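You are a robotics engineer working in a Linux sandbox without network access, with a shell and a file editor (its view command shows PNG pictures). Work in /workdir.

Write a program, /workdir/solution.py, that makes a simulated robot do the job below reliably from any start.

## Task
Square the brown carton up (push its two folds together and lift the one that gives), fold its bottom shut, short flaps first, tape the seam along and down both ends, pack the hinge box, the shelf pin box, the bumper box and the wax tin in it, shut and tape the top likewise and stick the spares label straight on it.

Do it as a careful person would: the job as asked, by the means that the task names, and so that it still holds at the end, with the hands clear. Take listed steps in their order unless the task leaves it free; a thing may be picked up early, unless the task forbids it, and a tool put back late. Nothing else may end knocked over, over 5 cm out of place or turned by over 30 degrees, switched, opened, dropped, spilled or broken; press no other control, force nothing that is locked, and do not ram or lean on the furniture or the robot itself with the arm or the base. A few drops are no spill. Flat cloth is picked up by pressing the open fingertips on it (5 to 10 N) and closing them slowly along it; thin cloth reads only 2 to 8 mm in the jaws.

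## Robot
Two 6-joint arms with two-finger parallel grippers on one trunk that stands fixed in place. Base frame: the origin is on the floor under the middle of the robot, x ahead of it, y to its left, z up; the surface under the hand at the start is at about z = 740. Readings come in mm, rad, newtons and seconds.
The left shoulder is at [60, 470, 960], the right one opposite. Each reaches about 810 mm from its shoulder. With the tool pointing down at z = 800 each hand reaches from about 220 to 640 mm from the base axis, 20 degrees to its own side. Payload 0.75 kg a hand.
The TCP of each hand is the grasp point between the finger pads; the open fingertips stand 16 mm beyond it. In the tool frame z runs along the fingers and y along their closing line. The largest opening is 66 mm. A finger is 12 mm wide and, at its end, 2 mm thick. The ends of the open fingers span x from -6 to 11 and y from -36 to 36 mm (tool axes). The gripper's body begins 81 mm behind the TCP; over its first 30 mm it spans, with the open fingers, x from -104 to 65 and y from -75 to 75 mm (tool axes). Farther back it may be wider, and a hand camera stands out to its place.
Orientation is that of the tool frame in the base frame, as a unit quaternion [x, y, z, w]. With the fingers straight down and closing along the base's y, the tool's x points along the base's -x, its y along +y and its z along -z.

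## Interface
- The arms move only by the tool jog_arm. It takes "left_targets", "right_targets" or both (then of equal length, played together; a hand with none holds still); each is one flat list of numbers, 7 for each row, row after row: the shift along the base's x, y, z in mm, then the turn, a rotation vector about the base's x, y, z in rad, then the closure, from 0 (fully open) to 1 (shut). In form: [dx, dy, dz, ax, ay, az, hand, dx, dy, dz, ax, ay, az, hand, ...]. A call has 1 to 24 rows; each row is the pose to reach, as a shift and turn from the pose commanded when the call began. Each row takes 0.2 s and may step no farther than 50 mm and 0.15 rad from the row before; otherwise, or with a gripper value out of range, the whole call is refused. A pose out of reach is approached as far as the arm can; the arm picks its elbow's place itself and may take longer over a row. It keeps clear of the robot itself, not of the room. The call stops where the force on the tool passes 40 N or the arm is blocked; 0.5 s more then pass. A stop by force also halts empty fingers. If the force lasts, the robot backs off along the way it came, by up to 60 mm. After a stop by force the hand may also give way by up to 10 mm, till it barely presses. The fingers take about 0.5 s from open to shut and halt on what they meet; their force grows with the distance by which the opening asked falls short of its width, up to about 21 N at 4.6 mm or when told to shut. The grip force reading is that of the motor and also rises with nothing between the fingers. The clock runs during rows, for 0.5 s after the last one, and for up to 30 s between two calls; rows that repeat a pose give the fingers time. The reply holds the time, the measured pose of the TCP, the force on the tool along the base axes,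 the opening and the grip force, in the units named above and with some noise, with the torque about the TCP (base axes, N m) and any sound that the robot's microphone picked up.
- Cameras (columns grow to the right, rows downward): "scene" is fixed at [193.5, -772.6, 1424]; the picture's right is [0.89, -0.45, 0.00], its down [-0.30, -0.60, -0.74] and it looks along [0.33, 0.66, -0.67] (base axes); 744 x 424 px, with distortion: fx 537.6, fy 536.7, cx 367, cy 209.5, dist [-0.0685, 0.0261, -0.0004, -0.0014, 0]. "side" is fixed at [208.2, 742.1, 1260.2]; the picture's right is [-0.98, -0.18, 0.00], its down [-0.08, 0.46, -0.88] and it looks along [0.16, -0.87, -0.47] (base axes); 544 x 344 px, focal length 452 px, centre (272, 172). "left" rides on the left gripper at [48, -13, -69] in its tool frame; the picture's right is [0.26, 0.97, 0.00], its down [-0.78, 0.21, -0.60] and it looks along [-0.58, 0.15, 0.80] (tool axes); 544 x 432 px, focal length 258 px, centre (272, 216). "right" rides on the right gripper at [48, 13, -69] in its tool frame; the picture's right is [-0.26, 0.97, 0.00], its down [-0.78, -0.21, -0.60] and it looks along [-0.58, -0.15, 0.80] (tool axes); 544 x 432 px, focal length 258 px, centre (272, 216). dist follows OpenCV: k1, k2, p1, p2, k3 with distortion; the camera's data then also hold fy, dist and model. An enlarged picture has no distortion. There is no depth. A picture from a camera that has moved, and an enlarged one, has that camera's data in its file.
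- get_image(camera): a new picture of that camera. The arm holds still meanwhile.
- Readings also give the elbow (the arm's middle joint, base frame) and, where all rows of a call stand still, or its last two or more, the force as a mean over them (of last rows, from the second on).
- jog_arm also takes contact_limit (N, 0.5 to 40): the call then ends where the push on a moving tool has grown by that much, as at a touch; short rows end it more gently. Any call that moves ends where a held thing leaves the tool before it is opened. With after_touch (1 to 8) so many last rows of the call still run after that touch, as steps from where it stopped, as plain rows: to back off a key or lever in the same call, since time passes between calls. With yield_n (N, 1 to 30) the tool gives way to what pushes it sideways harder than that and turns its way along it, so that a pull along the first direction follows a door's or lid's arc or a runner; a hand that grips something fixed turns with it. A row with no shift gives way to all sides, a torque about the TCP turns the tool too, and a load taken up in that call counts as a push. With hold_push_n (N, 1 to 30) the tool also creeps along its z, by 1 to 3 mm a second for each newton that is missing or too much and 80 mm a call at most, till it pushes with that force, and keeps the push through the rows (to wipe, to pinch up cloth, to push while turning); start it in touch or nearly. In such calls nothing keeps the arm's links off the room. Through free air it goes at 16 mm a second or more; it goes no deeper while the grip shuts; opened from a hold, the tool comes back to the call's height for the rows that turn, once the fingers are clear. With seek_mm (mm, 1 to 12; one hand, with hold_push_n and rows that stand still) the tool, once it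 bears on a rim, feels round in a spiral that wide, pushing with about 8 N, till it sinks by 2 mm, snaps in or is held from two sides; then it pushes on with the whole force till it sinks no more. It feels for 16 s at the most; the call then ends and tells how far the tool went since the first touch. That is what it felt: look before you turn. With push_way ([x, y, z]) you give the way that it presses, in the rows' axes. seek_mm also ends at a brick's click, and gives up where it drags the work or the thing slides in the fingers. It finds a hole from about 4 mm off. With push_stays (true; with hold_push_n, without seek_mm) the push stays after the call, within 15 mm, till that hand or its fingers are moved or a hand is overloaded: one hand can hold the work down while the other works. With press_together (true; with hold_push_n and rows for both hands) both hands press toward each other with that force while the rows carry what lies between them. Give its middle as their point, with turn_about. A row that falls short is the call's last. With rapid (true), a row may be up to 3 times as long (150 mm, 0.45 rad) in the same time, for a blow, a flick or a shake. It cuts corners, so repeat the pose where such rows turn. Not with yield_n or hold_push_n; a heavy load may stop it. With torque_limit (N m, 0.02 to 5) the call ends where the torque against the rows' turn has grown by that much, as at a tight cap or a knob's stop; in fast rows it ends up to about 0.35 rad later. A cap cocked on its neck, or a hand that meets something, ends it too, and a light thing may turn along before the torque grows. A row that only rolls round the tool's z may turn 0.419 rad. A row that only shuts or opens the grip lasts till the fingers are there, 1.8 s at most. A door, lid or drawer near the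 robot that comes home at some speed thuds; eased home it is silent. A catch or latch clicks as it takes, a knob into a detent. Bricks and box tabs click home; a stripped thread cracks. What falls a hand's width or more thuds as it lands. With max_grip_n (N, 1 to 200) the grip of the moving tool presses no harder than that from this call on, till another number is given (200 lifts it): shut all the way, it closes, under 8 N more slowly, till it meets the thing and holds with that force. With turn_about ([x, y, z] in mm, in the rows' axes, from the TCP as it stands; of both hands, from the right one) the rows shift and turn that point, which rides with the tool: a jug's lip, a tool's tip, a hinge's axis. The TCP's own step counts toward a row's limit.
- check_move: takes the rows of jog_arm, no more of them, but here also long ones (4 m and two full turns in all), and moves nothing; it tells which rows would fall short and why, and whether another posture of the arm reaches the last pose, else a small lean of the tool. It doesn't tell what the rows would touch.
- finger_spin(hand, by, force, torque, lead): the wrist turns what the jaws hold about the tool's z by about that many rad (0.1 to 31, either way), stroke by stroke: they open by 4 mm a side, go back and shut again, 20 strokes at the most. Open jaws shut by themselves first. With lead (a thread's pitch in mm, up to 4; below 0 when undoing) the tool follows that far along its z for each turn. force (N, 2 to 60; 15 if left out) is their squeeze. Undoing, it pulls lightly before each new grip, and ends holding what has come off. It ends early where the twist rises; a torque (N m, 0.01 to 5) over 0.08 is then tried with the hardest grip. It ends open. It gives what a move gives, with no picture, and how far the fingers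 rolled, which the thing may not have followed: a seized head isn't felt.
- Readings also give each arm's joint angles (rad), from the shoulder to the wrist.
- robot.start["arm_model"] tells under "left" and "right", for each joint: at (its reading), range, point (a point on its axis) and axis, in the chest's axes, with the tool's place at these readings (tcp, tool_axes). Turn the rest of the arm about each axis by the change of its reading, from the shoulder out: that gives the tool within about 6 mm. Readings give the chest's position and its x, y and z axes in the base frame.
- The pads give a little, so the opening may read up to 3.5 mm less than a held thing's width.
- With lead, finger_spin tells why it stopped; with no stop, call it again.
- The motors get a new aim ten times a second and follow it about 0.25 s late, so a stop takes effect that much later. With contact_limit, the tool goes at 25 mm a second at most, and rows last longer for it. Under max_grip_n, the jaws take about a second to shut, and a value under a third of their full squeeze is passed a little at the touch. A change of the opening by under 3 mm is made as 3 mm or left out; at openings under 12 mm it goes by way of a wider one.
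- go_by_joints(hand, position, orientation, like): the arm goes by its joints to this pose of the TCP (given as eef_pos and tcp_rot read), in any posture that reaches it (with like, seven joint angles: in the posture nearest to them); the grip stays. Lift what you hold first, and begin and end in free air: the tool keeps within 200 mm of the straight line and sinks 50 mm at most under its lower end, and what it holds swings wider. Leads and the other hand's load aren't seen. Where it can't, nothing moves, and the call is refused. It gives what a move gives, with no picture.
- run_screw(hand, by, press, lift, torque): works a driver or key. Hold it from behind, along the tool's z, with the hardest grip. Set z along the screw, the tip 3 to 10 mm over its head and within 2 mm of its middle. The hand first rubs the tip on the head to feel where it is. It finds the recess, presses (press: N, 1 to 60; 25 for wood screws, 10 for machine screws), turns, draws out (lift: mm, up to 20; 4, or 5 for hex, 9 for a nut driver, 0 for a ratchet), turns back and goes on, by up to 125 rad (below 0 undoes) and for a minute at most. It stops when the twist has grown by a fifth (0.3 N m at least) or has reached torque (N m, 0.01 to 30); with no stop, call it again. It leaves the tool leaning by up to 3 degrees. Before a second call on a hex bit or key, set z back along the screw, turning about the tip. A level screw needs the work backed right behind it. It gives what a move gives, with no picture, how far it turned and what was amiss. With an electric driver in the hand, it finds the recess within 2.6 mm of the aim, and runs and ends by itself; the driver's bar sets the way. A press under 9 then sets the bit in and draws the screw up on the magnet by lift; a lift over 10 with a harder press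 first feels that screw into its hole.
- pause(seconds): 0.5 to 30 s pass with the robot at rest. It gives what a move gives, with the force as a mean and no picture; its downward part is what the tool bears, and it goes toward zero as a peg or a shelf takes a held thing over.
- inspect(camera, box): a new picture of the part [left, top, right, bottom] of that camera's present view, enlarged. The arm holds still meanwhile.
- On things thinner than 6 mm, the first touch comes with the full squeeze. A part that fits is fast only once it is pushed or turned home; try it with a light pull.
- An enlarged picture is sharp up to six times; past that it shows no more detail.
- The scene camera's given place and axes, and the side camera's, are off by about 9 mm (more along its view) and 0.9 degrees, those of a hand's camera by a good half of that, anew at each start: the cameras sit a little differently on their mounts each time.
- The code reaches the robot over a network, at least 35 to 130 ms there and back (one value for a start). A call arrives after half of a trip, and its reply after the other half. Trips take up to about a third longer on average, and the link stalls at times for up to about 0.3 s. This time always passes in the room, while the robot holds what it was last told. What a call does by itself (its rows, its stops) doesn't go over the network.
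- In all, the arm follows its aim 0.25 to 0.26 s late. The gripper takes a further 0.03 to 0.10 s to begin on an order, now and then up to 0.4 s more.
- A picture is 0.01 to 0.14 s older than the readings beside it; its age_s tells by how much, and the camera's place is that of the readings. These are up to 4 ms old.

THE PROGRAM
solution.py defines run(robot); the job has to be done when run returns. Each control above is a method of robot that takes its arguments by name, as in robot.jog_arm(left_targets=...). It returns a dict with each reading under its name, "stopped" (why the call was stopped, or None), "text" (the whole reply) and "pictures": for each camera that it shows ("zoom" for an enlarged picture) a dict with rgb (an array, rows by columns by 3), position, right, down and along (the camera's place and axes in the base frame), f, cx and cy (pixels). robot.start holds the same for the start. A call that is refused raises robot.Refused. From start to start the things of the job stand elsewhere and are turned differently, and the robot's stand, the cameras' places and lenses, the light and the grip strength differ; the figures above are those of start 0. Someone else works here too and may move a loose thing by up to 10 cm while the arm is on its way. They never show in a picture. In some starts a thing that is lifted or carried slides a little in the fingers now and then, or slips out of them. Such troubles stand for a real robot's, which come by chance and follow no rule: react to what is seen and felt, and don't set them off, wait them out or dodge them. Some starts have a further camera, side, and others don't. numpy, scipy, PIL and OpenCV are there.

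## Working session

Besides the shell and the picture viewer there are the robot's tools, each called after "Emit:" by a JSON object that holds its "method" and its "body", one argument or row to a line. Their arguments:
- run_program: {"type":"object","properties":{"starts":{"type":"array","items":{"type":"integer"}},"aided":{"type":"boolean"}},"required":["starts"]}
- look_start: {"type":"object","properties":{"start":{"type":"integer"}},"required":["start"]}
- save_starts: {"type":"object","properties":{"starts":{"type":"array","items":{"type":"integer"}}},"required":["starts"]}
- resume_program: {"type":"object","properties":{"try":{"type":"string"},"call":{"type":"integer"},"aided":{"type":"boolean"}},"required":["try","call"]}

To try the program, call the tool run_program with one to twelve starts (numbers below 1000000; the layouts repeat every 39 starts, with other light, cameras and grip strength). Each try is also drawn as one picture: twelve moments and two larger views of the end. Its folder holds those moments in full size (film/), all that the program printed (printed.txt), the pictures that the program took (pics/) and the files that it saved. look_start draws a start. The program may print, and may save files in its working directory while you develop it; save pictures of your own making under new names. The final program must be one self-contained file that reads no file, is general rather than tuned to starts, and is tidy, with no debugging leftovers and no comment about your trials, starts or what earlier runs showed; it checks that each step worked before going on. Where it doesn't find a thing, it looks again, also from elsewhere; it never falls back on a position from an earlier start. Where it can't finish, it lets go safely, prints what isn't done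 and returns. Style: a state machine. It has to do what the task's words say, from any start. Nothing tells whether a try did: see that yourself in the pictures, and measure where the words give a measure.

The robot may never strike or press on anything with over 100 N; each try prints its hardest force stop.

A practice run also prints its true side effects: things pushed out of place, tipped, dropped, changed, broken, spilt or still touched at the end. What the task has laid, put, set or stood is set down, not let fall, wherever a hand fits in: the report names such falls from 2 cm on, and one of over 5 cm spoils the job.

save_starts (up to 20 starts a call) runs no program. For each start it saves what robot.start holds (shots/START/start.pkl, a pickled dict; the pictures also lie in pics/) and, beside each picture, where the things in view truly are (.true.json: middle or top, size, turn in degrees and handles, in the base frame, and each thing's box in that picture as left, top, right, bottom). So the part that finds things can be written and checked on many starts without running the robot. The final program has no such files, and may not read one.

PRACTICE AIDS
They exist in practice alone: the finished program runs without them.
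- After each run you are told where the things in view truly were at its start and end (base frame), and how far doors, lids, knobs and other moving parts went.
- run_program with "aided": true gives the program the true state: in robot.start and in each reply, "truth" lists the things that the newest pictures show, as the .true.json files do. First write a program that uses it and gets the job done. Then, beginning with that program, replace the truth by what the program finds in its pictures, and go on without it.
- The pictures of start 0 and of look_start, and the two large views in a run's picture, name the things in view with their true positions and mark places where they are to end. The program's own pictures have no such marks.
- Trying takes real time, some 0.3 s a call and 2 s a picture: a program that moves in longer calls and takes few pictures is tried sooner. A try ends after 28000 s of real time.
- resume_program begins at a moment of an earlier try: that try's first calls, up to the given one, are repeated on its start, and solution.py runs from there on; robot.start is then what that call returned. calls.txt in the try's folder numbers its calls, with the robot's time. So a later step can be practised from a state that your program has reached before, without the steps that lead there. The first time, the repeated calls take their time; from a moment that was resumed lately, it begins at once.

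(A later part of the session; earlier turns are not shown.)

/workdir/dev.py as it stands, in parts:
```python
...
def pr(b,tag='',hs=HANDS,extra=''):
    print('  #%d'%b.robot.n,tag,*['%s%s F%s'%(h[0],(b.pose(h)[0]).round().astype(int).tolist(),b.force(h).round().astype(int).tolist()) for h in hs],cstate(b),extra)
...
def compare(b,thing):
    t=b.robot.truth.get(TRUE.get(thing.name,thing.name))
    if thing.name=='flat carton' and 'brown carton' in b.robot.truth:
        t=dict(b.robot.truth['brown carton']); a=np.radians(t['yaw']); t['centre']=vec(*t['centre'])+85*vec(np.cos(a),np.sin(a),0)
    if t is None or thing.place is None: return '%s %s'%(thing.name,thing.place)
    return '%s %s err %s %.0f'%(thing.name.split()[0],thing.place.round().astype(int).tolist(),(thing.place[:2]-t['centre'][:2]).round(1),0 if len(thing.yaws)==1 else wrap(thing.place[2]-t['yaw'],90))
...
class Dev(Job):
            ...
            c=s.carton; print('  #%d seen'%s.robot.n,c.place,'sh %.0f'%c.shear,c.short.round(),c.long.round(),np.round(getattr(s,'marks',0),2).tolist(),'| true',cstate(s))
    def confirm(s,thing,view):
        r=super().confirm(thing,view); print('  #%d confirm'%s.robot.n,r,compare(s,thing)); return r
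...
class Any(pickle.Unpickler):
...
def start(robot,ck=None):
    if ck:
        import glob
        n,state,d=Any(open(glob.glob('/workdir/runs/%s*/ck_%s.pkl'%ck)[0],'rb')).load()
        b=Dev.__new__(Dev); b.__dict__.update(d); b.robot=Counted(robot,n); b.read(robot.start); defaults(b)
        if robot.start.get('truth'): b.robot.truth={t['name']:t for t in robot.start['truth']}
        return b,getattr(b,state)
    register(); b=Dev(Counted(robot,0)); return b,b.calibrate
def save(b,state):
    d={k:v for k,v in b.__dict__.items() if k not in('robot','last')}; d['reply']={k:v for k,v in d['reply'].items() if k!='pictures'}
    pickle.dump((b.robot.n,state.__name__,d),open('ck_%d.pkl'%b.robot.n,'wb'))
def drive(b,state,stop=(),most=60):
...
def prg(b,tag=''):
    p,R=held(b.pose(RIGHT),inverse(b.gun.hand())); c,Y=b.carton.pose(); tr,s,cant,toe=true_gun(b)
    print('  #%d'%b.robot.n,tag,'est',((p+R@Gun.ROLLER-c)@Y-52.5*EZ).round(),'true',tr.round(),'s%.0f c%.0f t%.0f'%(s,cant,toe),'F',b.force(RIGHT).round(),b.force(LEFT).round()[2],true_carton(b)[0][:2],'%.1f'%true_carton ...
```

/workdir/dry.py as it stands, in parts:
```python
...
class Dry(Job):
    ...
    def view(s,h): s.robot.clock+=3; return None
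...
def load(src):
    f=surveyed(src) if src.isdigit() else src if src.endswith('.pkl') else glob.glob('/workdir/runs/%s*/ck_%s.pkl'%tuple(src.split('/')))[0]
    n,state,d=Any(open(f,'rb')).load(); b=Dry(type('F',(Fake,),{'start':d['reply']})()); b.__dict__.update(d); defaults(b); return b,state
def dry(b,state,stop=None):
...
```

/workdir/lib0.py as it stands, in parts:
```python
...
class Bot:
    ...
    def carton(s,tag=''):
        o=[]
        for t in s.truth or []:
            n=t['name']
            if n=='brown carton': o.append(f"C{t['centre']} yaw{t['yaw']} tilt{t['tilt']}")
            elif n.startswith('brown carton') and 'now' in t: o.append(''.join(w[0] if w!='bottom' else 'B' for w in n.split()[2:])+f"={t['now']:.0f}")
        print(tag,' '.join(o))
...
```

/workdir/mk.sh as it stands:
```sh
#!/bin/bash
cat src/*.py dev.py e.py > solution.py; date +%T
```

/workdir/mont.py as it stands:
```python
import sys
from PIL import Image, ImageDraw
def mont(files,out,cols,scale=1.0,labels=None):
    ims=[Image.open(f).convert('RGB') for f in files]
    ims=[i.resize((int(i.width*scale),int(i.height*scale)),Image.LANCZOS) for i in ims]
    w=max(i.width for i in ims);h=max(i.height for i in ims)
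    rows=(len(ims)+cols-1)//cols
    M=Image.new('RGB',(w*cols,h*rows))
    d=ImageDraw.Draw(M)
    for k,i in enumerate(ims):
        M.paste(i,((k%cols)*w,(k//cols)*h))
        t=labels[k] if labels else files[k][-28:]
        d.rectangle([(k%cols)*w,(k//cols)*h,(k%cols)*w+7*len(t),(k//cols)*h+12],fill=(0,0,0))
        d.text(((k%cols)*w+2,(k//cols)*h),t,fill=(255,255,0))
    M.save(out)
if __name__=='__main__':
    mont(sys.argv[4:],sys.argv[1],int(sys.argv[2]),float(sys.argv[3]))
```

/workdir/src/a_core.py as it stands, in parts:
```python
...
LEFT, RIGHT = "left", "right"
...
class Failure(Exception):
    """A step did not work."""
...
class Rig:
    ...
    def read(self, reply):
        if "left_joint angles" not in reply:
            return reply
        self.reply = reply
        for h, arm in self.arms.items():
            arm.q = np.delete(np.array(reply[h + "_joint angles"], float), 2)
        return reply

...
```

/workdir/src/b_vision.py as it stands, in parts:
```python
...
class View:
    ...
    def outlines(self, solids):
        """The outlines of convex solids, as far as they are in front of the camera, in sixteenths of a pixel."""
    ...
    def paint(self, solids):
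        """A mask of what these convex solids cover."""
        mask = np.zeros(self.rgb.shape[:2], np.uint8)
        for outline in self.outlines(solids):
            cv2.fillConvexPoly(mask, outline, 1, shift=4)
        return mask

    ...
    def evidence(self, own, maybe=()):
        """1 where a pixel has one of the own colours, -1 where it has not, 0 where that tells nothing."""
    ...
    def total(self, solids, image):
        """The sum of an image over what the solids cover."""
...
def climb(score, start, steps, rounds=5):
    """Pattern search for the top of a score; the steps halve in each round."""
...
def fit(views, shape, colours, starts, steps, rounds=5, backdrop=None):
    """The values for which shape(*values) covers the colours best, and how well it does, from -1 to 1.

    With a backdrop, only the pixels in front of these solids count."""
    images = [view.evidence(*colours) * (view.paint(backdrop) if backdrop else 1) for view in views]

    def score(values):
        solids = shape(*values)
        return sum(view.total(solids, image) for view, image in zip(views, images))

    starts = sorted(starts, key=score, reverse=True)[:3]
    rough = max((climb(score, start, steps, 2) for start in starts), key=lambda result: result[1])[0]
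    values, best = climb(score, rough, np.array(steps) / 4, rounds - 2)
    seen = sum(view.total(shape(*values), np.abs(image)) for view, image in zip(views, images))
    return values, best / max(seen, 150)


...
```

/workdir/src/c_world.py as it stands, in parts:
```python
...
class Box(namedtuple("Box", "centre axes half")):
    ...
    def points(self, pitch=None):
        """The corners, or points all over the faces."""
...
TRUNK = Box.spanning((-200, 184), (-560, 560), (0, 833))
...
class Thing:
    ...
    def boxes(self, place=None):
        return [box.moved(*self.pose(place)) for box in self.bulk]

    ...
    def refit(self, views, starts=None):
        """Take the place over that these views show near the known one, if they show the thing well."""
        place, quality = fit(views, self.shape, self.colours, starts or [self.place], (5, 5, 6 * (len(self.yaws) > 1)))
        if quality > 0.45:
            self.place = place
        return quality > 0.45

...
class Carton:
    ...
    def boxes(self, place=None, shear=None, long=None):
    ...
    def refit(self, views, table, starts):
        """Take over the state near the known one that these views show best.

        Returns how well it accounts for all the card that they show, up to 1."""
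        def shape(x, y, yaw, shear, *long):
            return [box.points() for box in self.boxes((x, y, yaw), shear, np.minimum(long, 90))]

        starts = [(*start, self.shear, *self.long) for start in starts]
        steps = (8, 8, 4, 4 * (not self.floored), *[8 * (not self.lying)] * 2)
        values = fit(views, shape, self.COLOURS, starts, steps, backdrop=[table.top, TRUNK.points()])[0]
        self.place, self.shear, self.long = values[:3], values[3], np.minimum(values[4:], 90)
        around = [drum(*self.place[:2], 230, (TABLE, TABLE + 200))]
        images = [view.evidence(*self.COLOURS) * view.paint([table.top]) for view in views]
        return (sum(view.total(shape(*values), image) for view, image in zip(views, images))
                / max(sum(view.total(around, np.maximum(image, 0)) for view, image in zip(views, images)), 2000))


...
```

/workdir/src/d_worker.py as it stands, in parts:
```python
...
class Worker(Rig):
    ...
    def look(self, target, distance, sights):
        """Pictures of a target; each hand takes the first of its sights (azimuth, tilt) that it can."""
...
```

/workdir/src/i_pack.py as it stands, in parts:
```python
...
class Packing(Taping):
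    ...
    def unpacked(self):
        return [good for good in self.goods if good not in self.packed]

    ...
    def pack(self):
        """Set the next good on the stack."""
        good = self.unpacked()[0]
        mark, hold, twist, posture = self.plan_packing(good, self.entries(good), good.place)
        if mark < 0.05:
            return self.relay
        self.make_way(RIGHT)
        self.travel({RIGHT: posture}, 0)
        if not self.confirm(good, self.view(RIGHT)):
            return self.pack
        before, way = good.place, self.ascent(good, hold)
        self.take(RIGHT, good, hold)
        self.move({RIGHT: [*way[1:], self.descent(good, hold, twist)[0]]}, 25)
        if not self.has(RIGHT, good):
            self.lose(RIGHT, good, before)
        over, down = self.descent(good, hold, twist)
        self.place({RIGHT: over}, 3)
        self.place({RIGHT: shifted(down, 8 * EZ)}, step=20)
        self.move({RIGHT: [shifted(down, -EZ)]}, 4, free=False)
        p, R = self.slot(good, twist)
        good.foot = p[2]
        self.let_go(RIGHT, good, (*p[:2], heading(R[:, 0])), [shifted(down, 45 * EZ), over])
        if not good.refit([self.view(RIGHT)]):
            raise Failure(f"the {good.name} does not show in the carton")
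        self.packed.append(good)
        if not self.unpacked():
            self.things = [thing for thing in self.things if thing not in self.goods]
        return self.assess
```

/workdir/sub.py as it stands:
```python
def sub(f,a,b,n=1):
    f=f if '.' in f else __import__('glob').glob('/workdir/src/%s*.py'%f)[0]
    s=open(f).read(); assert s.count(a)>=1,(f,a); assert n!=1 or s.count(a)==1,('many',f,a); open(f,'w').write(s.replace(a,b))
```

View /workdir/v/a.png

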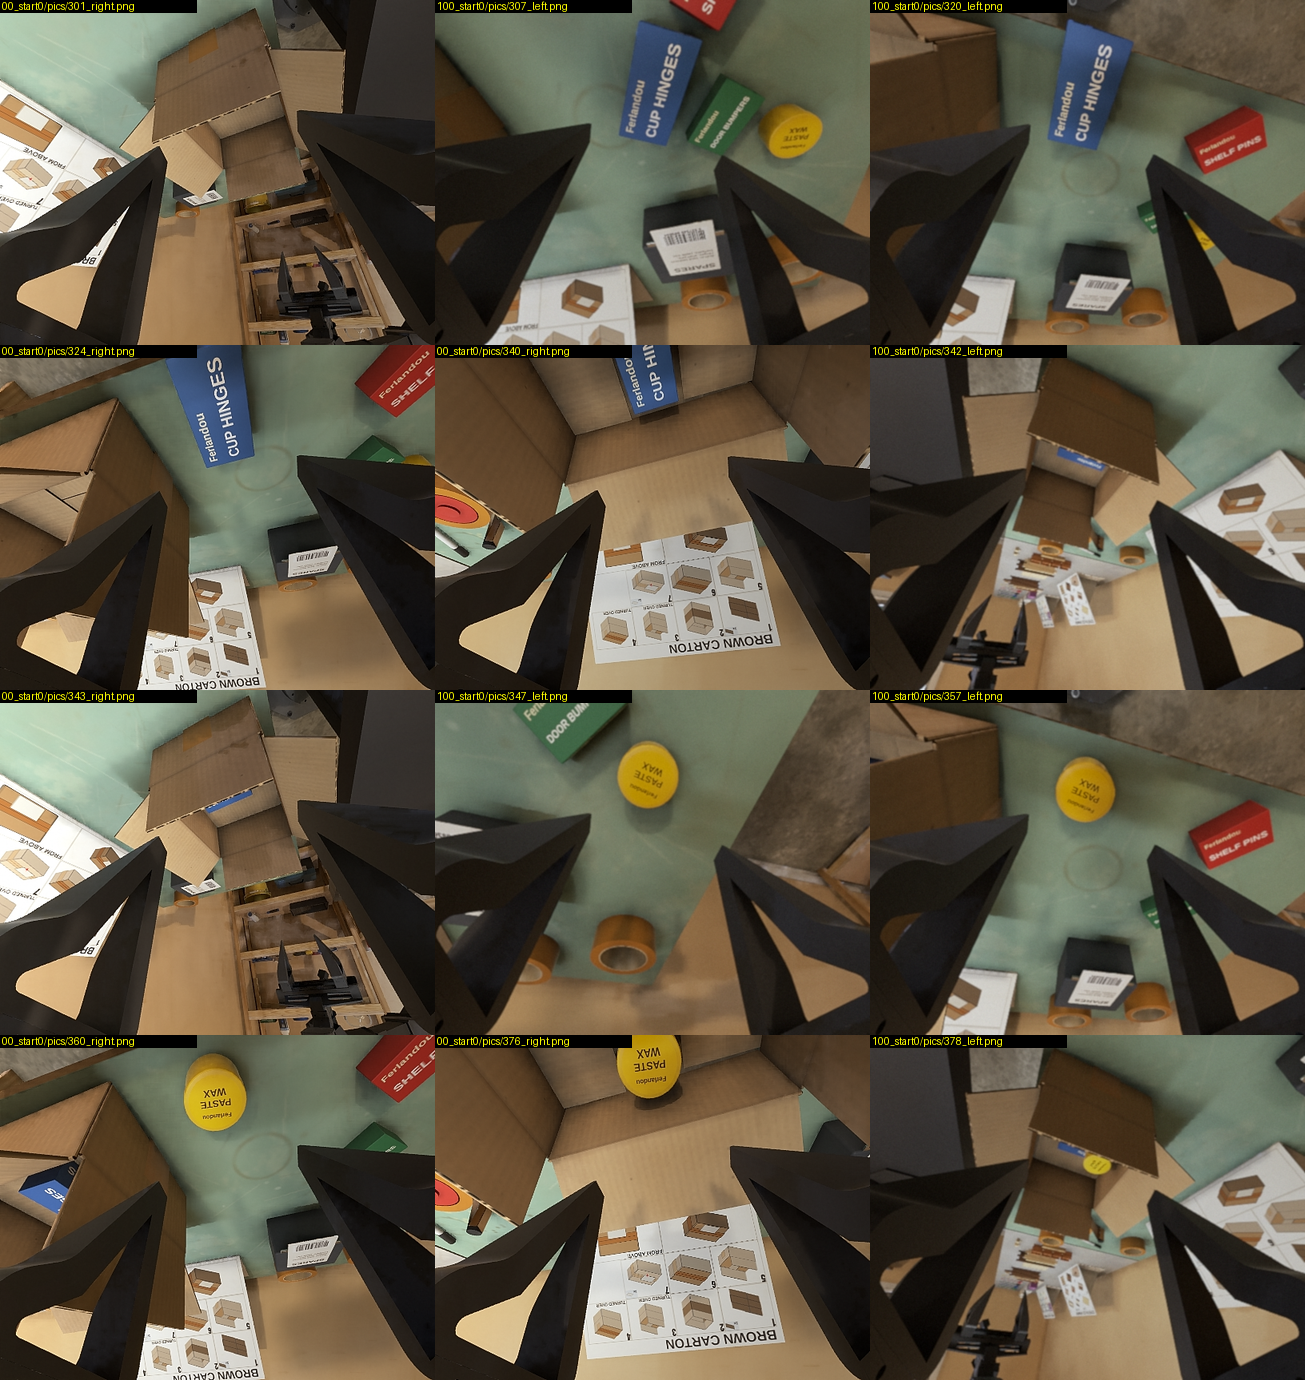

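```bash
cd /workdir && cat > t1.py <<'E'
import sys; sys.argv=['x']
exec(open('/workdir/dry.py').read())
out=[]
for n in (254,294,328):
    views,(c,f),table,tr=Any(open(f'/workdir/runs/100_start0/see_{n}.pkl','rb')).load()
    def shape(x, y, yaw, shear, *long): return [box.points() for box in c.boxes((x, y, yaw), shear, np.minimum(long, 90))]
    for bias in (0,0.1,0.3):
        images=[(v.evidence(*c.COLOURS)-bias*~v.hidden)*v.paint([table.top,TRUNK.points()]) for v in views]
        sc=lambda x:sum(v.total(shape(*x),im) for v,im in zip(views,images))
        x,s=climb(sc,(*c.place,90,-50,-50),(8,8,4,0,8,8))
        print(n,bias,x,[int(sc((*x[:5],a))-s) for a in range(-80,-10,10)],tr)
    if n==254:
        for v,im in zip(views,images):
            pic=v.rgb.copy()
            for o in v.outlines(shape(*x[:5],-47)): cv2.polylines(pic,[o],True,(0,255,0),1,shift=4)
            out.append(np.hstack([pic,np.dstack([(im*100+128).astype(np.uint8)]*3)]))
cv2.imwrite('v/a.png',np.vstack(out)[...,::-1])
E
python3 t1.py
```

```text
254 0 [ 378.  -157.     2.8   90.   -44.5  -71.5] [-294, -8, -243, -840, -2190, -4674, -7292] c[378, -158, 792] y2.3 btf=-48 ftf=-47 lBf=90 lw=92 rBf=90
254 0.1 [ 378.5 -157.     3.2   90.   -45.5  -68. ] [-377, -8, -122, -537, -1754, -3968, -6281] c[378, -158, 792] y2.3 btf=-48 ftf=-47 lBf=90 lw=92 rBf=90
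254 0.3 [ 380.  -157.     3.5   90.   -43.5  -54.5] [-660, -140, -2, -38, -996, -2661, -4454] c[378, -158, 792] y2.3 btf=-48 ftf=-47 lBf=90 lw=92 rBf=90
294 0 [ 377.  -157.     2.8   90.   -45.5  -70.5] [-337, -13, -321, -1107, -2568, -5122, -7874] c[378, -158, 792] y2.3 btf=-48 ftf=-47 lBf=90 lw=92 rBf=90
294 0.1 [ 379.  -157.     2.8   90.   -43.5  -68.5] [-417, -4, -176, -738, -2145, -4407, -6830] c[378, -158, 792] y2.3 btf=-48 ftf=-47 lBf=90 lw=92 rBf=90
294 0.3 [ 379.5 -157.     3.5   90.   -45.   -60.5] [-669, -110, -6, -177, -1208, -2921, -4785] c[378, -158, 792] y2.3 btf=-48 ftf=-47 lBf=90 lw=92 rBf=90
328 0 [ 377.  -157.     3.    90.   -45.5  -73.5] [-187, -42, -479, -1388, -2947, -5417, -8048] c[378, -158, 792] y2.3 btf=-48 ftf=-47 lBf=90 lw=92 rBf=90
328 0.1 [ 377.  -157.     3.    90.   -45.5  -72. ] [-214, -14, -327, -1053, -2375, -4573, -6930] c[378, -158, 792] y2.3 btf=-48 ftf=-47 lBf=90 lw=92 rBf=90
328 0.3 [ 379.  -157.     2.8   90.   -43.5  -65.5] [-343, -12, -63, -408, -1363, -3008, -4828] c[378, -158, 792] y2.3 btf=-48 ftf=-47 lBf=90 lw=92 rBf=90
```

View /workdir/v/a.png

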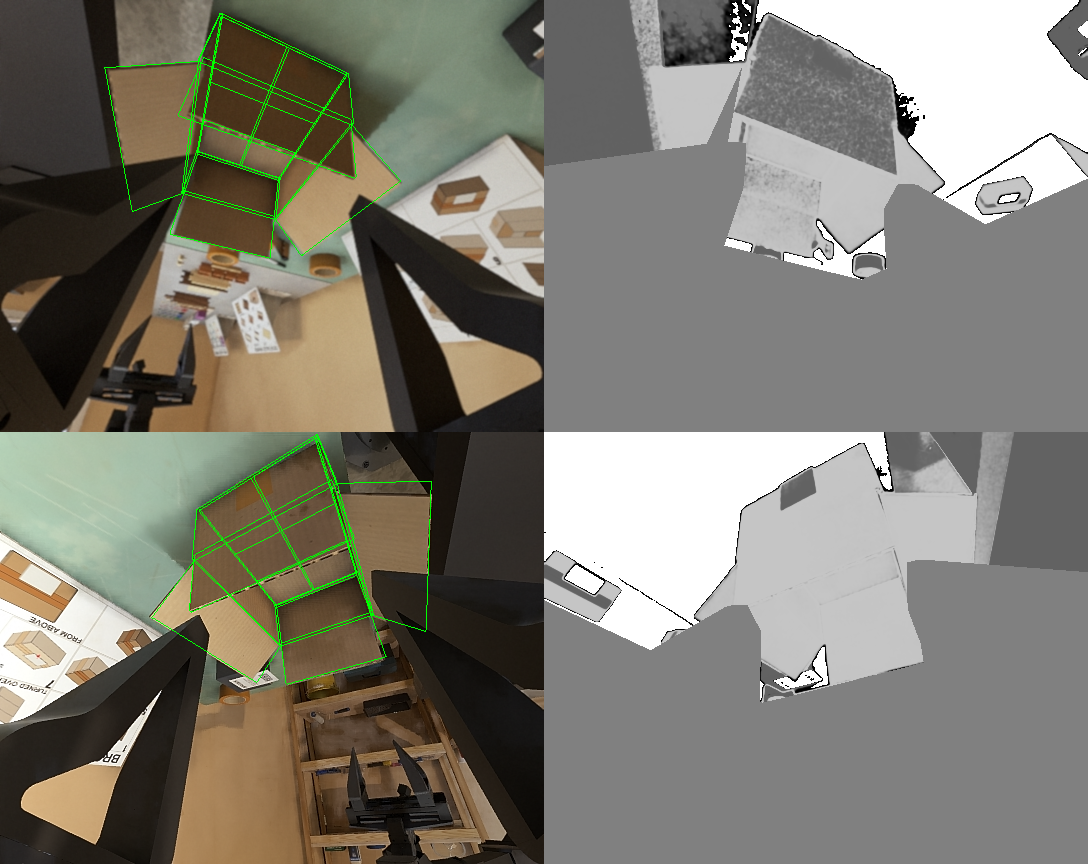

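```bash
cd /workdir && python3 - <<'E'
from sub import sub
sub('b_','''    With a backdrop, only the pixels in front of these solids count."""
    images = [view.evidence(*colours) * (view.paint(backdrop) if backdrop else 1) for view in views]''','''    With a backdrop, only the pixels in front of that solid count."""
    images = [view.evidence(*colours) * (1 if backdrop is None else view.paint([backdrop])) for view in views]''')
sub('c_','''backdrop=[table.top, TRUNK.points()])[0]''','''backdrop=table.top)[0]''')
sub('c_','''values[3], np.minimum(values[4:], 90)
''','''values[3], np.minimum(values[4:], 90)
        if self.long[1] < -12:  # the near flap reaches out beyond the table, where it cannot be told from the floor
            self.long[1] = self.long[0]
''')
sub('i_','''        if not good.refit([self.view(RIGHT)]):
            raise Failure(f"the {good.name} does not show in the carton")''','''        if not good.refit(self.look(p, 330, {RIGHT: itertools.product((-120, -90, -150), (15, 22))})):
            raise Failure(f"the {good.name} does not show in the carton")''')
sub('dev.py','''    def confirm(s,thing,view):''','''    def pack(s):
        g=s.unpacked()[0]
        try: return super().pack()
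        finally:
            if g in s.packed: print('  packed',compare(s,g),s.robot.truth[g.name]['centre'],s.robot.truth[g.name].get('tilt'))
    def confirm(s,thing,view):''')
E
cat > e.py <<'E'
def run(robot):
    b,s=start(robot,('100_start0',325)); Dev.VERBOSE=('fold_short','fold_long')
    b.carton.long[:]=-47
    drive(b,s,stop=('fetch_gun',),most=13)
E
./mk.sh
```

```text
13:06:36
```

Emit:
{"method": "resume_program", "body": {
  "try": "100_start0",
  "call": 325,
  "aided": true
}}

```text
start 0: the program ran to its end; ended at 798 s after 94 calls; force stops 0; side effects: spares back top is still touched; spares front top is still touched; picture: runs/101_start0/film.png
truly, at the start (base frame, mm): brown carton middle [460.0, -98.0, 742.0], turned -90.0 degrees; hinge box middle [367.0, 90.0, 760.0], turned -70.0 degrees; brown carton inside top [415.0, -98.0, 828.0], turned -90.0 degrees; shelf pin box middle [328.0, 222.0, 755.0], turned 138.0 degrees; bumper box middle [453.0, 215.0, 752.0], turned 140.0 degrees; wax tin middle [465.0, 92.0, 757.0], turned -99.0 degrees; spares label middle [605.0, 142.0, 815.0], turned -90.0 degrees; brown carton back bottom flap middle [366.0, -268.0, 752.0], turned to 0.0 degrees (shut 90.0, open 0.0); brown carton front bottom flap middle [366.0, -98.0, 742.0], turned to 0.0 degrees (shut 90.0, open 0.0); brown carton back wall middle [460.0, -268.0, 752.0], turned to 178.0 degrees (shut 90.0, open 0.0); brown carton left bottom flap middle [370.0, -63.0, 749.0], turned to 0.0 degrees (shut 90.0, open 0.0); brown carton right bottom flap middle [370.0, -303.0, 745.0], turned to -0.0 degrees (shut 90.0, open 0.0); brown carton left wall middle [460.0, -63.0, 749.0], turned to 2.0 degrees (shut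 90.0, open 0.0); brown carton right wall middle [460.0, -303.0, 745.0], turned to 2.0 degrees (shut 90.0, open 0.0); brown carton back top flap middle [554.0, -268.0, 752.0], turned to 0.0 degrees (shut 90.0, open 0.0); brown carton front top flap middle [554.0, -98.0, 742.0], turned to 0.0 degrees (shut 90.0, open 0.0)
truly, at the end (base frame, mm): brown carton middle [293.0, -156.0, 792.0], turned 92.0 degrees; hinge box middle [391.0, -158.0, 764.0], turned -178.0 degrees; shelf pin box middle [358.0, -157.0, 798.0], turned 2.0 degrees; bumper box middle [358.0, -157.0, 828.0], turned -178.0 degrees; wax tin middle [421.0, -157.0, 800.0], turned -97.0 degrees; spares label middle [605.0, 142.0, 815.0], turned -90.0 degrees; brown carton right top flap middle [376.0, -78.0, 837.0], turned to 93.0 degrees (shut 90.0, open 0.0); brown carton front top flap middle [336.0, -155.0, 843.0], turned to 90.0 degrees (shut 90.0, open 0.0); brown carton back top flap middle [423.0, -158.0, 844.0], turned to 89.0 degrees (shut 90.0, open 0.0); brown carton right wall middle [376.0, -35.0, 792.0], turned to 91.9 degrees (shut 90.0, open 0.0); brown carton front bottom flap middle [336.0, -155.0, 742.0], turned to 90.1 degrees (shut 90.0, open 0.0); brown carton left top flap middle [383.0, -235.0, 837.0], turned to 92.8 degrees (shut 90.0, open 0.0); brown carton back wall middle [466.0, -157.0, 792.0], turned to 88.1 degrees (shut 90.0, open 0.0); brown carton left wall middle [383.0, -278.0, 792.0], turned to 91.9 degrees (shut 90.0, open 0.0); brown carton left bottom flap middle [383.0, -235.0, 745.0], turned to 89.8 degrees (shut 90.0, open 0.0); red tape gun middle [473.0, -528.0, 769.0], turned 11.0 degrees
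truly, parts that move: brown carton back bottom flap turns from 90 (shut) to 0 (open) degrees: 0 at the start, 0 to 90.3 on the way, 90.1 at the end; brown carton front bottom flap turns from 90 (shut) to 0 (open) degrees: 0 at the start, 0 to 90.2 on the way, 90.1 at the end; brown carton back wall turns from 90 (shut) to 0 (open) degrees: 178 at the start, 88.1 to 178 on the way, 88.1 at the end; brown carton left bottom flap turns from 90 (shut) to 0 (open) degrees: 0 at the start, 0 to 90 on the way, 89.8 at the end; brown carton right bottom flap turns from 90 (shut) to 0 (open) degrees: -0 at the start, -0 to 90 on the way, 89.8 at the end; brown carton left wall turns from 90 (shut) to 0 (open) degrees: 2 at the start, 2 to 91.9 on the way, 91.9 at the end; brown carton right wall turns from 90 (shut) to 0 (open) degrees: 2 at the start, 2 to 91.9 on the way, 91.9 at the end; brown carton back top flap turns from 90 (shut) to 0 (open) degrees: 0 at the start, -48.1 to 89.9 on the way, 89 at the end
onfirm True bumper [315, 50, 180] err [2.7 1. ] 1
  packed bumper [361, -157, -176] err [4.1 2. ] 1 [357.0, -159.0, 828.0] 3
== #396 t=749 cpu 10 assess
  #399 seen [ 381.5 -155.5    3. ] sh 90 [0. 0.] [-44. -44.] [1.08] | true c[378, -158, 792] y2.3 btf=-48 ftf=-47 lBf=90 lw=92 rBf=90
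== #399 t=752 cpu 10 fold_short
  #401  l[372, 0, 894] F[-4, 4, 3] r[387, -311, 895] F[0, -1, 3] c[378, -158, 792] y2.3 btf=-48 fBf=90 ftf=-47 lBf=90 lw=92 rBf=90 
  #402  l[380, -66, 819] F[-6, 7, 2] r[392, -247, 815] F[-3, 1, 3] c[378, -158, 792] y2.3 bBf=90 btf=-48 fBf=90 lBf=90 ltf=152 lw=92 rBf=90 rtf=145 
  #403  l[378, -63, 813] F[7, -15, -1] r[392, -247, 814] F[-1, 2, 3] c[378, -158, 792] y2.6 bBf=90 btf=-48 fBf=90 lBf=90 ltf=152 lw=92 rBf=90 rtf=153 
  #405  l[377, -73, 880] F[6, -8, -1] r[387, -236, 883] F[6, 2, -3] c[378, -158, 792] y2.6 btf=-48 fBf=90 ftf=-47 lBf=90 ltf=93 lw=92 rBf=90 rtf=93 
  #406  l[377, -23, 951] F[5, -7, -1] r[388, -287, 955] F[0, 0, -3] c[378, -158, 792] y2.6 btf=-48 fBf=90 ftf=-47 lBf=90 ltf=93 lw=92 rBf=90 rtf=93 
== #406 t=778 cpu 11 assess
  #409 seen [ 381.  -155.5    3.2] sh 90 [90. 90.] [-46. -46.] [0.98] | true c[378, -158, 792] y2.6 btf=-48 ftf=-47 lBf=90 ltf=93 lw=92 rBf=90 rtf=93
== #409 t=780 cpu 11 fold_long
  #411  l[204, -156, 888] F[1, 0, 3] r[566, -155, 894] F[0, 0, 2] c[378, -158, 792] y2.6 bBf=90 btf=-48 fBf=90 ftf=-47 ltf=93 lw=92 rBf=90 rtf=93 
  #412  l[198, -157, 887] F[2, -7, -1] r[563, -155, 888] F[6, 1, 0] c[378, -158, 792] y2.6 bBf=90 btf=-48 fBf=90 ftf=-47 lBf=90 ltf=93 lw=92 rtf=93 
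  #413  l[199, -156, 887] F[-1, -2, -2] c[378, -158, 792] y2.6 bBf=90 btf=-48 fBf=90 ftf=-47 lBf=90 ltf=93 lw=92 rtf=93 
  #414  l[338, -149, 914] F[-7, 9, 3] r[426, -158, 908] F[10, 2, 1] c[378, -158, 792] y2.4 bBf=90 btf=49 fBf=90 ftf=45 lBf=90 ltf=93 lw=92 rtf=93 
  #415  l[361, -150, 865] F[-3, 4, 5] r[407, -160, 863] F[-1, -6, 17] c[378, -158, 792] y2.4 bBf=90 btf=90 fBf=90 ftf=88 lBf=90 ltf=93 lw=92 rtf=93 
  #416  l[350, -109, 862] F[3, -5, 2] r[411, -188, 862] F[3, 2, 9] c[378, -158, 792] y2.4 bBf=90 btf=90 ftf=90 lBf=90 ltf=93 lw=92 rBf=90 rtf=93 
  #417  l[349, -110, 862] F[-9, 5, 5] c[380, -156, 792] y1.7 bBf=90 btf=90 ftf=90 lBf=90 ltf=93 lw=92 rBf=90 rtf=93 
  #418  l[349, -105, 862] F[-2, -7, 8] c[380, -156, 792] y1.7 bBf=90 btf=90 ftf=90 lBf=90 ltf=93 lw=92 rBf=90 rtf=93 
  #419  r[416, -291, 966] F[0, 0, -4] c[380, -156, 792] y1.7 bBf=90 btf=89 fBf=90 ftf=90 ltf=93 lw=92 rBf=90 rtf=93 
== #419 t=798 cpu 11 fetch_gun
```

```bash
cd /workdir; ls runs | tail -2; grep -v '^  #[0-9]*  [rl]\[' runs/101_start0/printed.txt | cut -c1-200
```

```text
100_start0
101_start0
== #325 t=0 cpu 0 assess
  #328 seen [ 381.  -156.     2.8] sh 90 [0. 0.] [-42. -42.] [1.15] | true c[378, -158, 792] y2.3 btf=-48 ftf=-47 lBf=90 lw=92 rBf=90
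== #328 t=629 cpu 1 pack
== #328 t=629 cpu 1 relay
  #331 confirm True shelf [328, 224, 139] err [0.3 2. ] 1
== #340 t=652 cpu 6 pack
  #343 confirm True shelf [316, 83, 210] err [1.6 1.9] 0
  packed shelf [361, -156, 3] err [3.6 3.2] -0 [357.0, -159.0, 799.0] 0
== #360 t=690 cpu 7 assess
  #363 seen [ 381. -156.    3.] sh 90 [0. 0.] [-43. -43.] [1.12] | true c[378, -158, 792] y2.3 btf=-48 ftf=-47 lBf=90 lw=92 rBf=90
== #363 t=694 cpu 7 pack
== #363 t=694 cpu 7 relay
  #366 confirm True bumper [454, 218, 141] err [0.6 3.2] 1
== #378 t=717 cpu 9 pack
  #381 confirm True bumper [315, 50, 180] err [2.7 1. ] 1
  packed bumper [361, -157, -176] err [4.1 2. ] 1 [357.0, -159.0, 828.0] 3
== #396 t=749 cpu 10 assess
  #399 seen [ 381.5 -155.5    3. ] sh 90 [0. 0.] [-44. -44.] [1.08] | true c[378, -158, 792] y2.3 btf=-48 ftf=-47 lBf=90 lw=92 rBf=90
== #399 t=752 cpu 10 fold_short
== #406 t=778 cpu 11 assess
  #409 seen [ 381.  -155.5    3.2] sh 90 [90. 90.] [-46. -46.] [0.98] | true c[378, -158, 792] y2.6 btf=-48 ftf=-47 lBf=90 ltf=93 lw=92 rBf=90 rtf=93
== #409 t=780 cpu 11 fold_long
== #419 t=798 cpu 11 fetch_gun
```

```bash
cd /workdir && cat > e.py <<'E'
def run(robot):
    b,s=start(robot,('101_start0',419)); Dev.VERBOSE=('spin',)
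    m=b.move
    def g(ways,*a,**k):
        r=m(ways,*a,**k)
        if b.now=='lay_tape' and RIGHT in ways: prg(b)
        return r
    b.move=g
    def sv(b,state,save=save):
        f=b.__dict__.pop('move'); save(b,state); b.move=f
    globals()['save']=sv
    drive(b,s,stop=('hold_seam',),most=6)
E
./mk.sh
```

```text
13:16:19
```

Emit:
{"method": "resume_program", "body": {
  "try": "101_start0",
  "call": 419,
  "aided": true
}}

```text
start 0: the program ran to its end; ended at 920 s after 62 calls; force stops 0; side effects: none; picture: runs/102_start0/film.png
truly, at the start (base frame, mm): brown carton middle [460.0, -98.0, 742.0], turned -90.0 degrees; hinge box middle [367.0, 90.0, 760.0], turned -70.0 degrees; brown carton inside top [415.0, -98.0, 828.0], turned -90.0 degrees; shelf pin box middle [328.0, 222.0, 755.0], turned 138.0 degrees; bumper box middle [453.0, 215.0, 752.0], turned 140.0 degrees; wax tin middle [465.0, 92.0, 757.0], turned -99.0 degrees; spares label middle [605.0, 142.0, 815.0], turned -90.0 degrees; brown carton back bottom flap middle [366.0, -268.0, 752.0], turned to 0.0 degrees (shut 90.0, open 0.0); brown carton front bottom flap middle [366.0, -98.0, 742.0], turned to 0.0 degrees (shut 90.0, open 0.0); brown carton back wall middle [460.0, -268.0, 752.0], turned to 178.0 degrees (shut 90.0, open 0.0); brown carton left bottom flap middle [370.0, -63.0, 749.0], turned to 0.0 degrees (shut 90.0, open 0.0); brown carton right bottom flap middle [370.0, -303.0, 745.0], turned to -0.0 degrees (shut 90.0, open 0.0); brown carton left wall middle [460.0, -63.0, 749.0], turned to 2.0 degrees (shut 90.0, open 0.0); brown carton right wall middle [460.0, -303.0, 745.0], turned to 2.0 degrees (shut 90.0, open 0.0); brown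 carton back top flap middle [554.0, -268.0, 752.0], turned to 0.0 degrees (shut 90.0, open 0.0); brown carton front top flap middle [554.0, -98.0, 742.0], turned to 0.0 degrees (shut 90.0, open 0.0)
truly, at the end (base frame, mm): brown carton middle [442.0, -141.0, 793.0], turned -80.0 degrees; shelf pin box middle [376.0, -149.0, 799.0], turned -170.0 degrees; bumper box middle [376.0, -149.0, 828.0], turned 10.0 degrees; spares label middle [605.0, 142.0, 815.0], turned -90.0 degrees; brown carton left top flap middle [341.0, -75.0, 837.0], turned to 92.6 degrees (shut 90.0, open 0.0); brown carton right top flap middle [370.0, -230.0, 837.0], turned to 92.8 degrees (shut 90.0, open 0.0); brown carton left wall middle [335.0, -33.0, 792.0], turned to 91.9 degrees (shut 90.0, open 0.0); brown carton right wall middle [376.0, -273.0, 792.0], turned to 91.9 degrees (shut 90.0, open 0.0); brown carton front top flap middle [399.0, -148.0, 843.0], turned to 90.1 degrees (shut 90.0, open 0.0); brown carton back top flap middle [312.0, -157.0, 844.0], turned to 89.4 degrees (shut 90.0, open 0.0); brown carton left bottom flap middle [341.0, -75.0, 746.0], turned to 89.7 degrees (shut 90.0, open 0.0); brown carton back wall middle [270.0, -164.0, 792.0], turned to 88.1 degrees (shut 90.0, open 0.0); red tape gun middle [476.0, -527.0, 769.0], turned 11.0 degrees; label feeder middle [631.0, 142.0, 777.0], turned -90.0 degrees
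truly, parts that move: brown carton back bottom flap turns from 90 (shut) to 0 (open) degrees: 0 at the start, 0 to 90.2 on the way, 90.1 at the end; brown carton front bottom flap turns from 90 (shut) to 0 (open) degrees: 0 at the start, 0 to 90.2 on the way, 89.9 at the end; brown carton back wall turns from 90 (shut) to 0 (open) degrees: 178 at the start, 88.1 to 178 on the way, 88.1 at the end; brown carton left bottom flap turns from 90 (shut) to 0 (open) degrees: 0 at the start, 0 to 90 on the way, 89.7 at the end; brown carton right bottom flap turns from 90 (shut) to 0 (open) degrees: -0 at the start, -0 to 90 on the way, 89.7 at the end; brown carton left wall turns from 90 (shut) to 0 (open) degrees: 2 at the start, 2 to 91.9 on the way, 91.9 at the end; brown carton right wall turns from 90 (shut) to 0 (open) degrees: 2 at the start, 2 to 91.9 on the way, 91.9 at the end; brown carton back top flap turns from 90 (shut) to 0 (open) degrees: 0 at the start, -48.1 to 89.9 on the way, 89.4 at the end
5 F [-1. -2. -1.] 17.0 [ 383.5 -155.5] -1.0
  #450 heard: rip
  #450  est [ -0. -13.  15.] true [-5. -8. 12.] s16 c-1 t-5 F [-1. -2.  0.] 15.0 [ 383.5 -155.5] -1.0
  #451 heard: rip
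  #451  est [-0.  9. 15.] true [-5. 14. 13.] s16 c-1 t-5 F [-1. -1.  2.] 16.0 [ 383.5 -155.5] -1.0
  #452 heard: snap
  #452  est [  1. -18. 140.] true [  5. -13. 139.] s16 c-1 t1 F [ 0.  1. -8.] 16.0 [ 384.  -155.5] -1.0
  #453  est [   1. -201.  103.] true [  14. -194.  101.] s16 c-1 t1 F [ 4.  1. -1.] 16.0 [ 384.  -155.5] -1.0
== #453 t=866 cpu 2 return_gun
  #454 hold [-58.2 -17.5  16.8  50.5] centre err [8.7 1.4 2.8] tilt 92/91 yaw 82/88
  #456 hold [-58.8 -18.5  18.2  49.5] centre err [7.9 4.2 1.4] tilt 51/50 yaw 11/11
  #461 confirm True tape [481, -523, 12] err [5.2 3.6] 1
== #462 t=883 cpu 3 assess
   taped ##########........
  #466 seen [ 412.5 -131.5   -3.2] sh 90 [90. 90.] [90. 90.] [1.05] | true c[408, -134, 792] y-4.0 btf=90 fBf=90 ftf=90 lBf=90 ltf=93 lw=92 rBf=90 rtf=93
== #466 t=891 cpu 3 spin
  #468  l[303, -21, 897] F[2, 1, 3] r[526, -243, 896] F[0, 0, 2] c[408, -134, 792] y-4.0 btf=90 fBf=90 ftf=90 lBf=90 ltf=93 lw=92 rBf=90 rtf=93 
  #469  l[302, -20, 829] F[0, -1, 3] r[525, -243, 829] F[0, 0, 3] c[408, -134, 792] y-4.0 btf=90 fBf=90 ftf=90 lBf=90 ltf=93 lw=92 rBf=90 rtf=93 
  #471  l[474, -32, 825] F[9, -7, -3] r[293, -278, 829] F[4, 1, -4] c[398, -156, 792] y-87.9 btf=89 fBf=90 ftf=90 lBf=90 ltf=93 lw=92 rBf=90 rtf=93 
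  #472  l[473, -33, 894] F[0, 0, -4] r[296, -279, 894] F[-1, 0, -3] c[398, -156, 792] y-87.9 btf=89 fBf=90 ftf=90 lBf=90 ltf=93 lw=92 rBf=90 rtf=93 
  #473  l[231, -80, 898] F[4, -6, -3] r[537, -230, 899] F[-9, -2, 1] c[398, -156, 792] y-87.9 btf=89 fBf=90 ftf=90 lBf=90 ltf=93 lw=92 rBf=90 rtf=93 
  #474  l[237, -79, 834] F[1, -1, 2] r[536, -229, 833] F[1, -2, 3] c[398, -156, 792] y-87.9 btf=89 fBf=90 ftf=90 lBf=90 ltf=93 lw=92 rBf=90 rtf=93 
  #475  l[233, -82, 832] F[-2, 6, 2] c[398, -156, 792] y-87.9 btf=89 fBf=90 ftf=90 lBf=90 ltf=93 lw=92 rBf=90 rtf=93 
  #477  l[443, 4, 826] F[6, -6, -4] r[322, -312, 827] F[4, 1, -3] c[356, -153, 792] y9.7 btf=89 fBf=90 ftf=90 lBf=90 ltf=93 lw=92 rBf=90 rtf=93 
  #478  l[446, 4, 897] F[1, -1, -4] r[326, -314, 895] F[0, 1, -5] c[356, -153, 792] y9.7 btf=89 fBf=90 ftf=90 lBf=90 ltf=93 lw=92 rBf=90 rtf=93 
== #478 t=918 cpu 4 assess
   taped ........##########
  #481 seen [ 359.  -151.    10.5] sh 90 [90. 90.] [90. 90.] [1.14] | true c[356, -153, 792] y9.7 btf=89 ftf=90 lBf=90 ltf=93 lw=92 rBf=90 rtf=93
```

```bash
cd /workdir; head -52 runs/102_start0/printed.txt | cut -c1-170; python3 mont.py v/a.png 2 1 runs/102_start0/top_4*.png
```

```text
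== #419 t=0 cpu 0 fetch_gun
   taped ..................
  #421 seen [ 384.5 -151.     2.2] sh 90 [90. 90.] [90. 90.] [1.11] | true c[380, -156, 792] y1.7 btf=89 fBf=90 ftf=90 lBf=90 ltf=93 lw=92 rBf=90 rtf=93
  #424 confirm True tape [479, -524, 12] err [5.8 3.6] 1
== #430 t=819 cpu 1 lay_tape
  #431 hold [-58.  -17.9  17.6  49.5] centre err [7.9 4.4 2.1] tilt 51/50 yaw 12/12
  #435 hold [-59.2 -18.4  17.6  48. ] centre err [6.4 0.5 2.2] tilt 88/89 yaw 97/94
  #436  est [  -0. -175.  -42.] true [   9. -170.  -42.] s63 c-1 t-2 F [-2.  3. -0.] 16.0 [ 383.  -155.5] -1.0
  #437  est [  -1. -144.  -40.] true [   6. -139.  -40.] s64 c-1 t-2 F [ 4. -2. -9.] 16.0 [ 383.  -155.5] -1.0
  #438 heard: rip
  #438  est [   1. -140.  -43.] true [   9. -135.  -44.] s63 c-2 t-2 F [ 1. -8. -8.] 17.0 [ 383.5 -155.5] -1.0
  #439 heard: rip
  #439  est [   3. -140.  -27.] true [  11. -135.  -30.] s69 c-2 t-2 F [-0. -8. -3.] 16.0 [ 383.5 -155.5] -1.0
  #440 heard: rip
  #440  est [   4. -140.  -12.] true [   9. -136.  -15.] s76 c-2 t-2 F [ 0. -8. -2.] 16.0 [ 383.5 -155.5] -1.0
  #441  est [  -0. -143.   29.] true [   7. -141.   26.] s44 c-1 t-3 F [ 0. -1. -9.] 16.0 [ 383.5 -155.5] -1.0
  #442  est [  -0. -109.   28.] true [   0. -108.   24.] s14 c-1 t-6 F [-4. -2. -6.] 16.0 [ 383.5 -155.5] -1.0
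  #443 hold [-57.8 -18.2  17.4  48. ] centre err [4.3 2.9 3.1] tilt 89/91 yaw 94/89
  #444  est [  -1. -111.   20.] true [  11. -109.   17.] s15 c-1 t1 F [ 1.  1. -1.] 17.0 [ 383.5 -155.5] -1.0
  #445 heard: rip
  #445  est [   2. -113.   16.] true [  12. -109.   13.] s16 c-1 t1 F [-1. -1.  3.] 16.0 [ 383.5 -155.5] -1.0
  #446 heard: rip
  #446  est [  1. -91.  16.] true [ 10. -86.  14.] s16 c-1 t1 F [-1. -2.  1.] 17.0 [ 383.5 -155.5] -1.0
  #447 heard: rip
  #447  est [  1. -72.  15.] true [ -1. -67.  13.] s16 c-1 t-5 F [-0. -1.  2.] 16.0 [ 383.5 -155.5] -1.0
  #448 heard: rip
  #448  est [  3. -51.  16.] true [ -1. -47.  12.] s16 c-1 t-5 F [ 0. -0.  2.] 16.0 [ 383.5 -155.5] -1.0
  #449 heard: rip
  #449  est [ -1. -32.  15.] true [ -4. -28.  12.] s16 c-1 t-5 F [-1. -2. -1.] 17.0 [ 383.5 -155.5] -1.0
  #450 heard: rip
  #450  est [ -0. -13.  15.] true [-5. -8. 12.] s16 c-1 t-5 F [-1. -2.  0.] 15.0 [ 383.5 -155.5] -1.0
  #451 heard: rip
  #451  est [-0.  9. 15.] true [-5. 14. 13.] s16 c-1 t-5 F [-1. -1.  2.] 16.0 [ 383.5 -155.5] -1.0
  #452 heard: snap
  #452  est [  1. -18. 140.] true [  5. -13. 139.] s16 c-1 t1 F [ 0.  1. -8.] 16.0 [ 384.  -155.5] -1.0
  #453  est [   1. -201.  103.] true [  14. -194.  101.] s16 c-1 t1 F [ 4.  1. -1.] 16.0 [ 384.  -155.5] -1.0
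== #453 t=866 cpu 2 return_gun
  #454 hold [-58.2 -17.5  16.8  50.5] centre err [8.7 1.4 2.8] tilt 92/91 yaw 82/88
  #456 hold [-58.8 -18.5  18.2  49.5] centre err [7.9 4.2 1.4] tilt 51/50 yaw 11/11
  #461 confirm True tape [481, -523, 12] err [5.2 3.6] 1
== #462 t=883 cpu 3 assess
   taped ##########........
  #466 seen [ 412.5 -131.5   -3.2] sh 90 [90. 90.] [90. 90.] [1.05] | true c[408, -134, 792] y-4.0 btf=90 fBf=90 ftf=90 lBf=90 ltf=93 lw=92 rBf=90 rtf=93
== #466 t=891 cpu 3 spin
  #468  l[303, -21, 897] F[2, 1, 3] r[526, -243, 896] F[0, 0, 2] c[408, -134, 792] y-4.0 btf=90 fBf=90 ftf=90 lBf=90 ltf=93 lw=92 rBf=90 rtf=93 
  #469  l[302, -20, 829] F[0, -1, 3] r[525, -243, 829] F[0, 0, 3] c[408, -134, 792] y-4.0 btf=90 fBf=90 ftf=90 lBf=90 ltf=93 lw=92 rBf=90 rtf=93 
  #471  l[474, -32, 825] F[9, -7, -3] r[293, -278, 829] F[4, 1, -4] c[398, -156, 792] y-87.9 btf=89 fBf=90 ftf=90 lBf=90 ltf=93 lw=92 rBf=90 rtf=93 
  #472  l[473, -33, 894] F[0, 0, -4] r[296, -279, 894] F[-1, 0, -3] c[398, -156, 792] y-87.9 btf=89 fBf=90 ftf=90 lBf=90 ltf=93 lw=92 rBf=90 rtf=93 
  #473  l[231, -80, 898] F[4, -6, -3] r[537, -230, 899] F[-9, -2, 1] c[398, -156, 792] y-87.9 btf=89 fBf=90 ftf=90 lBf=90 ltf=93 lw=92 rBf=90 rtf=93 
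  #474  l[237, -79, 834] F[1, -1, 2] r[536, -229, 833] F[1, -2, 3] c[398, -156, 792] y-87.9 btf=89 fBf=90 ftf=90 lBf=90 ltf=93 lw=92 rBf=90 rtf=93 
  #475  l[233, -82, 832] F[-2, 6, 2] c[398, -156, 792] y-87.9 btf=89 fBf=90 ftf=90 lBf=90 ltf=93 lw=92 rBf=90 rtf=93 
  #477  l[443, 4, 826] F[6, -6, -4] r[322, -312, 827] F[4, 1, -3] c[356, -153, 792] y9.7 btf=89 fBf=90 ftf=90 lBf=90 ltf=93 lw=92 rBf=90 rtf=93 
```

View /workdir/v/a.png

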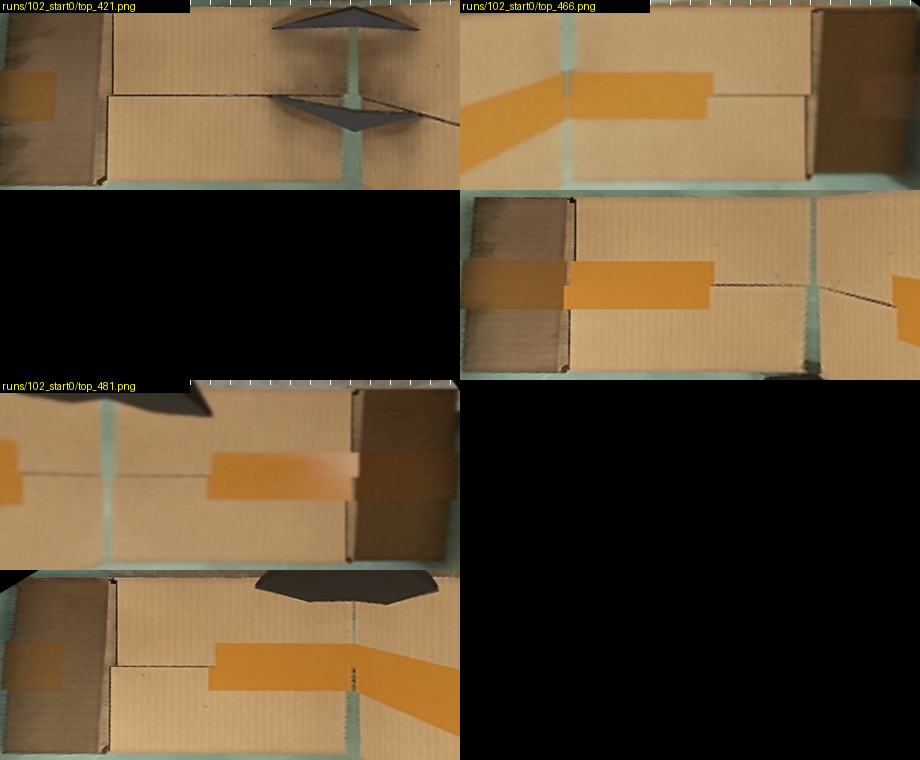

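```bash
cd /workdir && sed -n '452,468p' runs/102_start0/calls.txt | cut -c1-200; cat > e.py <<'E'
def run(robot):
    b,s=start(robot,('102_start0',453))
    f=b.play
    def g(c,*a,**k):
        r=f(c,*a,**k); pr(b,'play '+' '.join(c)); return r
    b.play=g; b.now=''
    s()()
E
sed -i 's/s()()/s(); b.see_carton()/' e.py; ./mk.sh
```

```text
452 863.2 s jog_arm
453 865.6 s jog_arm
454 865.6 s get_image
455 871.2 s jog_arm
456 871.3 s get_image
457 875.7 s jog_arm
458 876.6 s jog_arm
459 877.8 s jog_arm
460 879.6 s jog_arm
461 879.6 s get_image
462 882.6 s jog_arm
463 888.0 s jog_arm
464 890.7 s jog_arm
465 890.8 s get_image
466 890.9 s get_image
467 893.9 s jog_arm
468 894.9 s jog_arm
13:24:35
```

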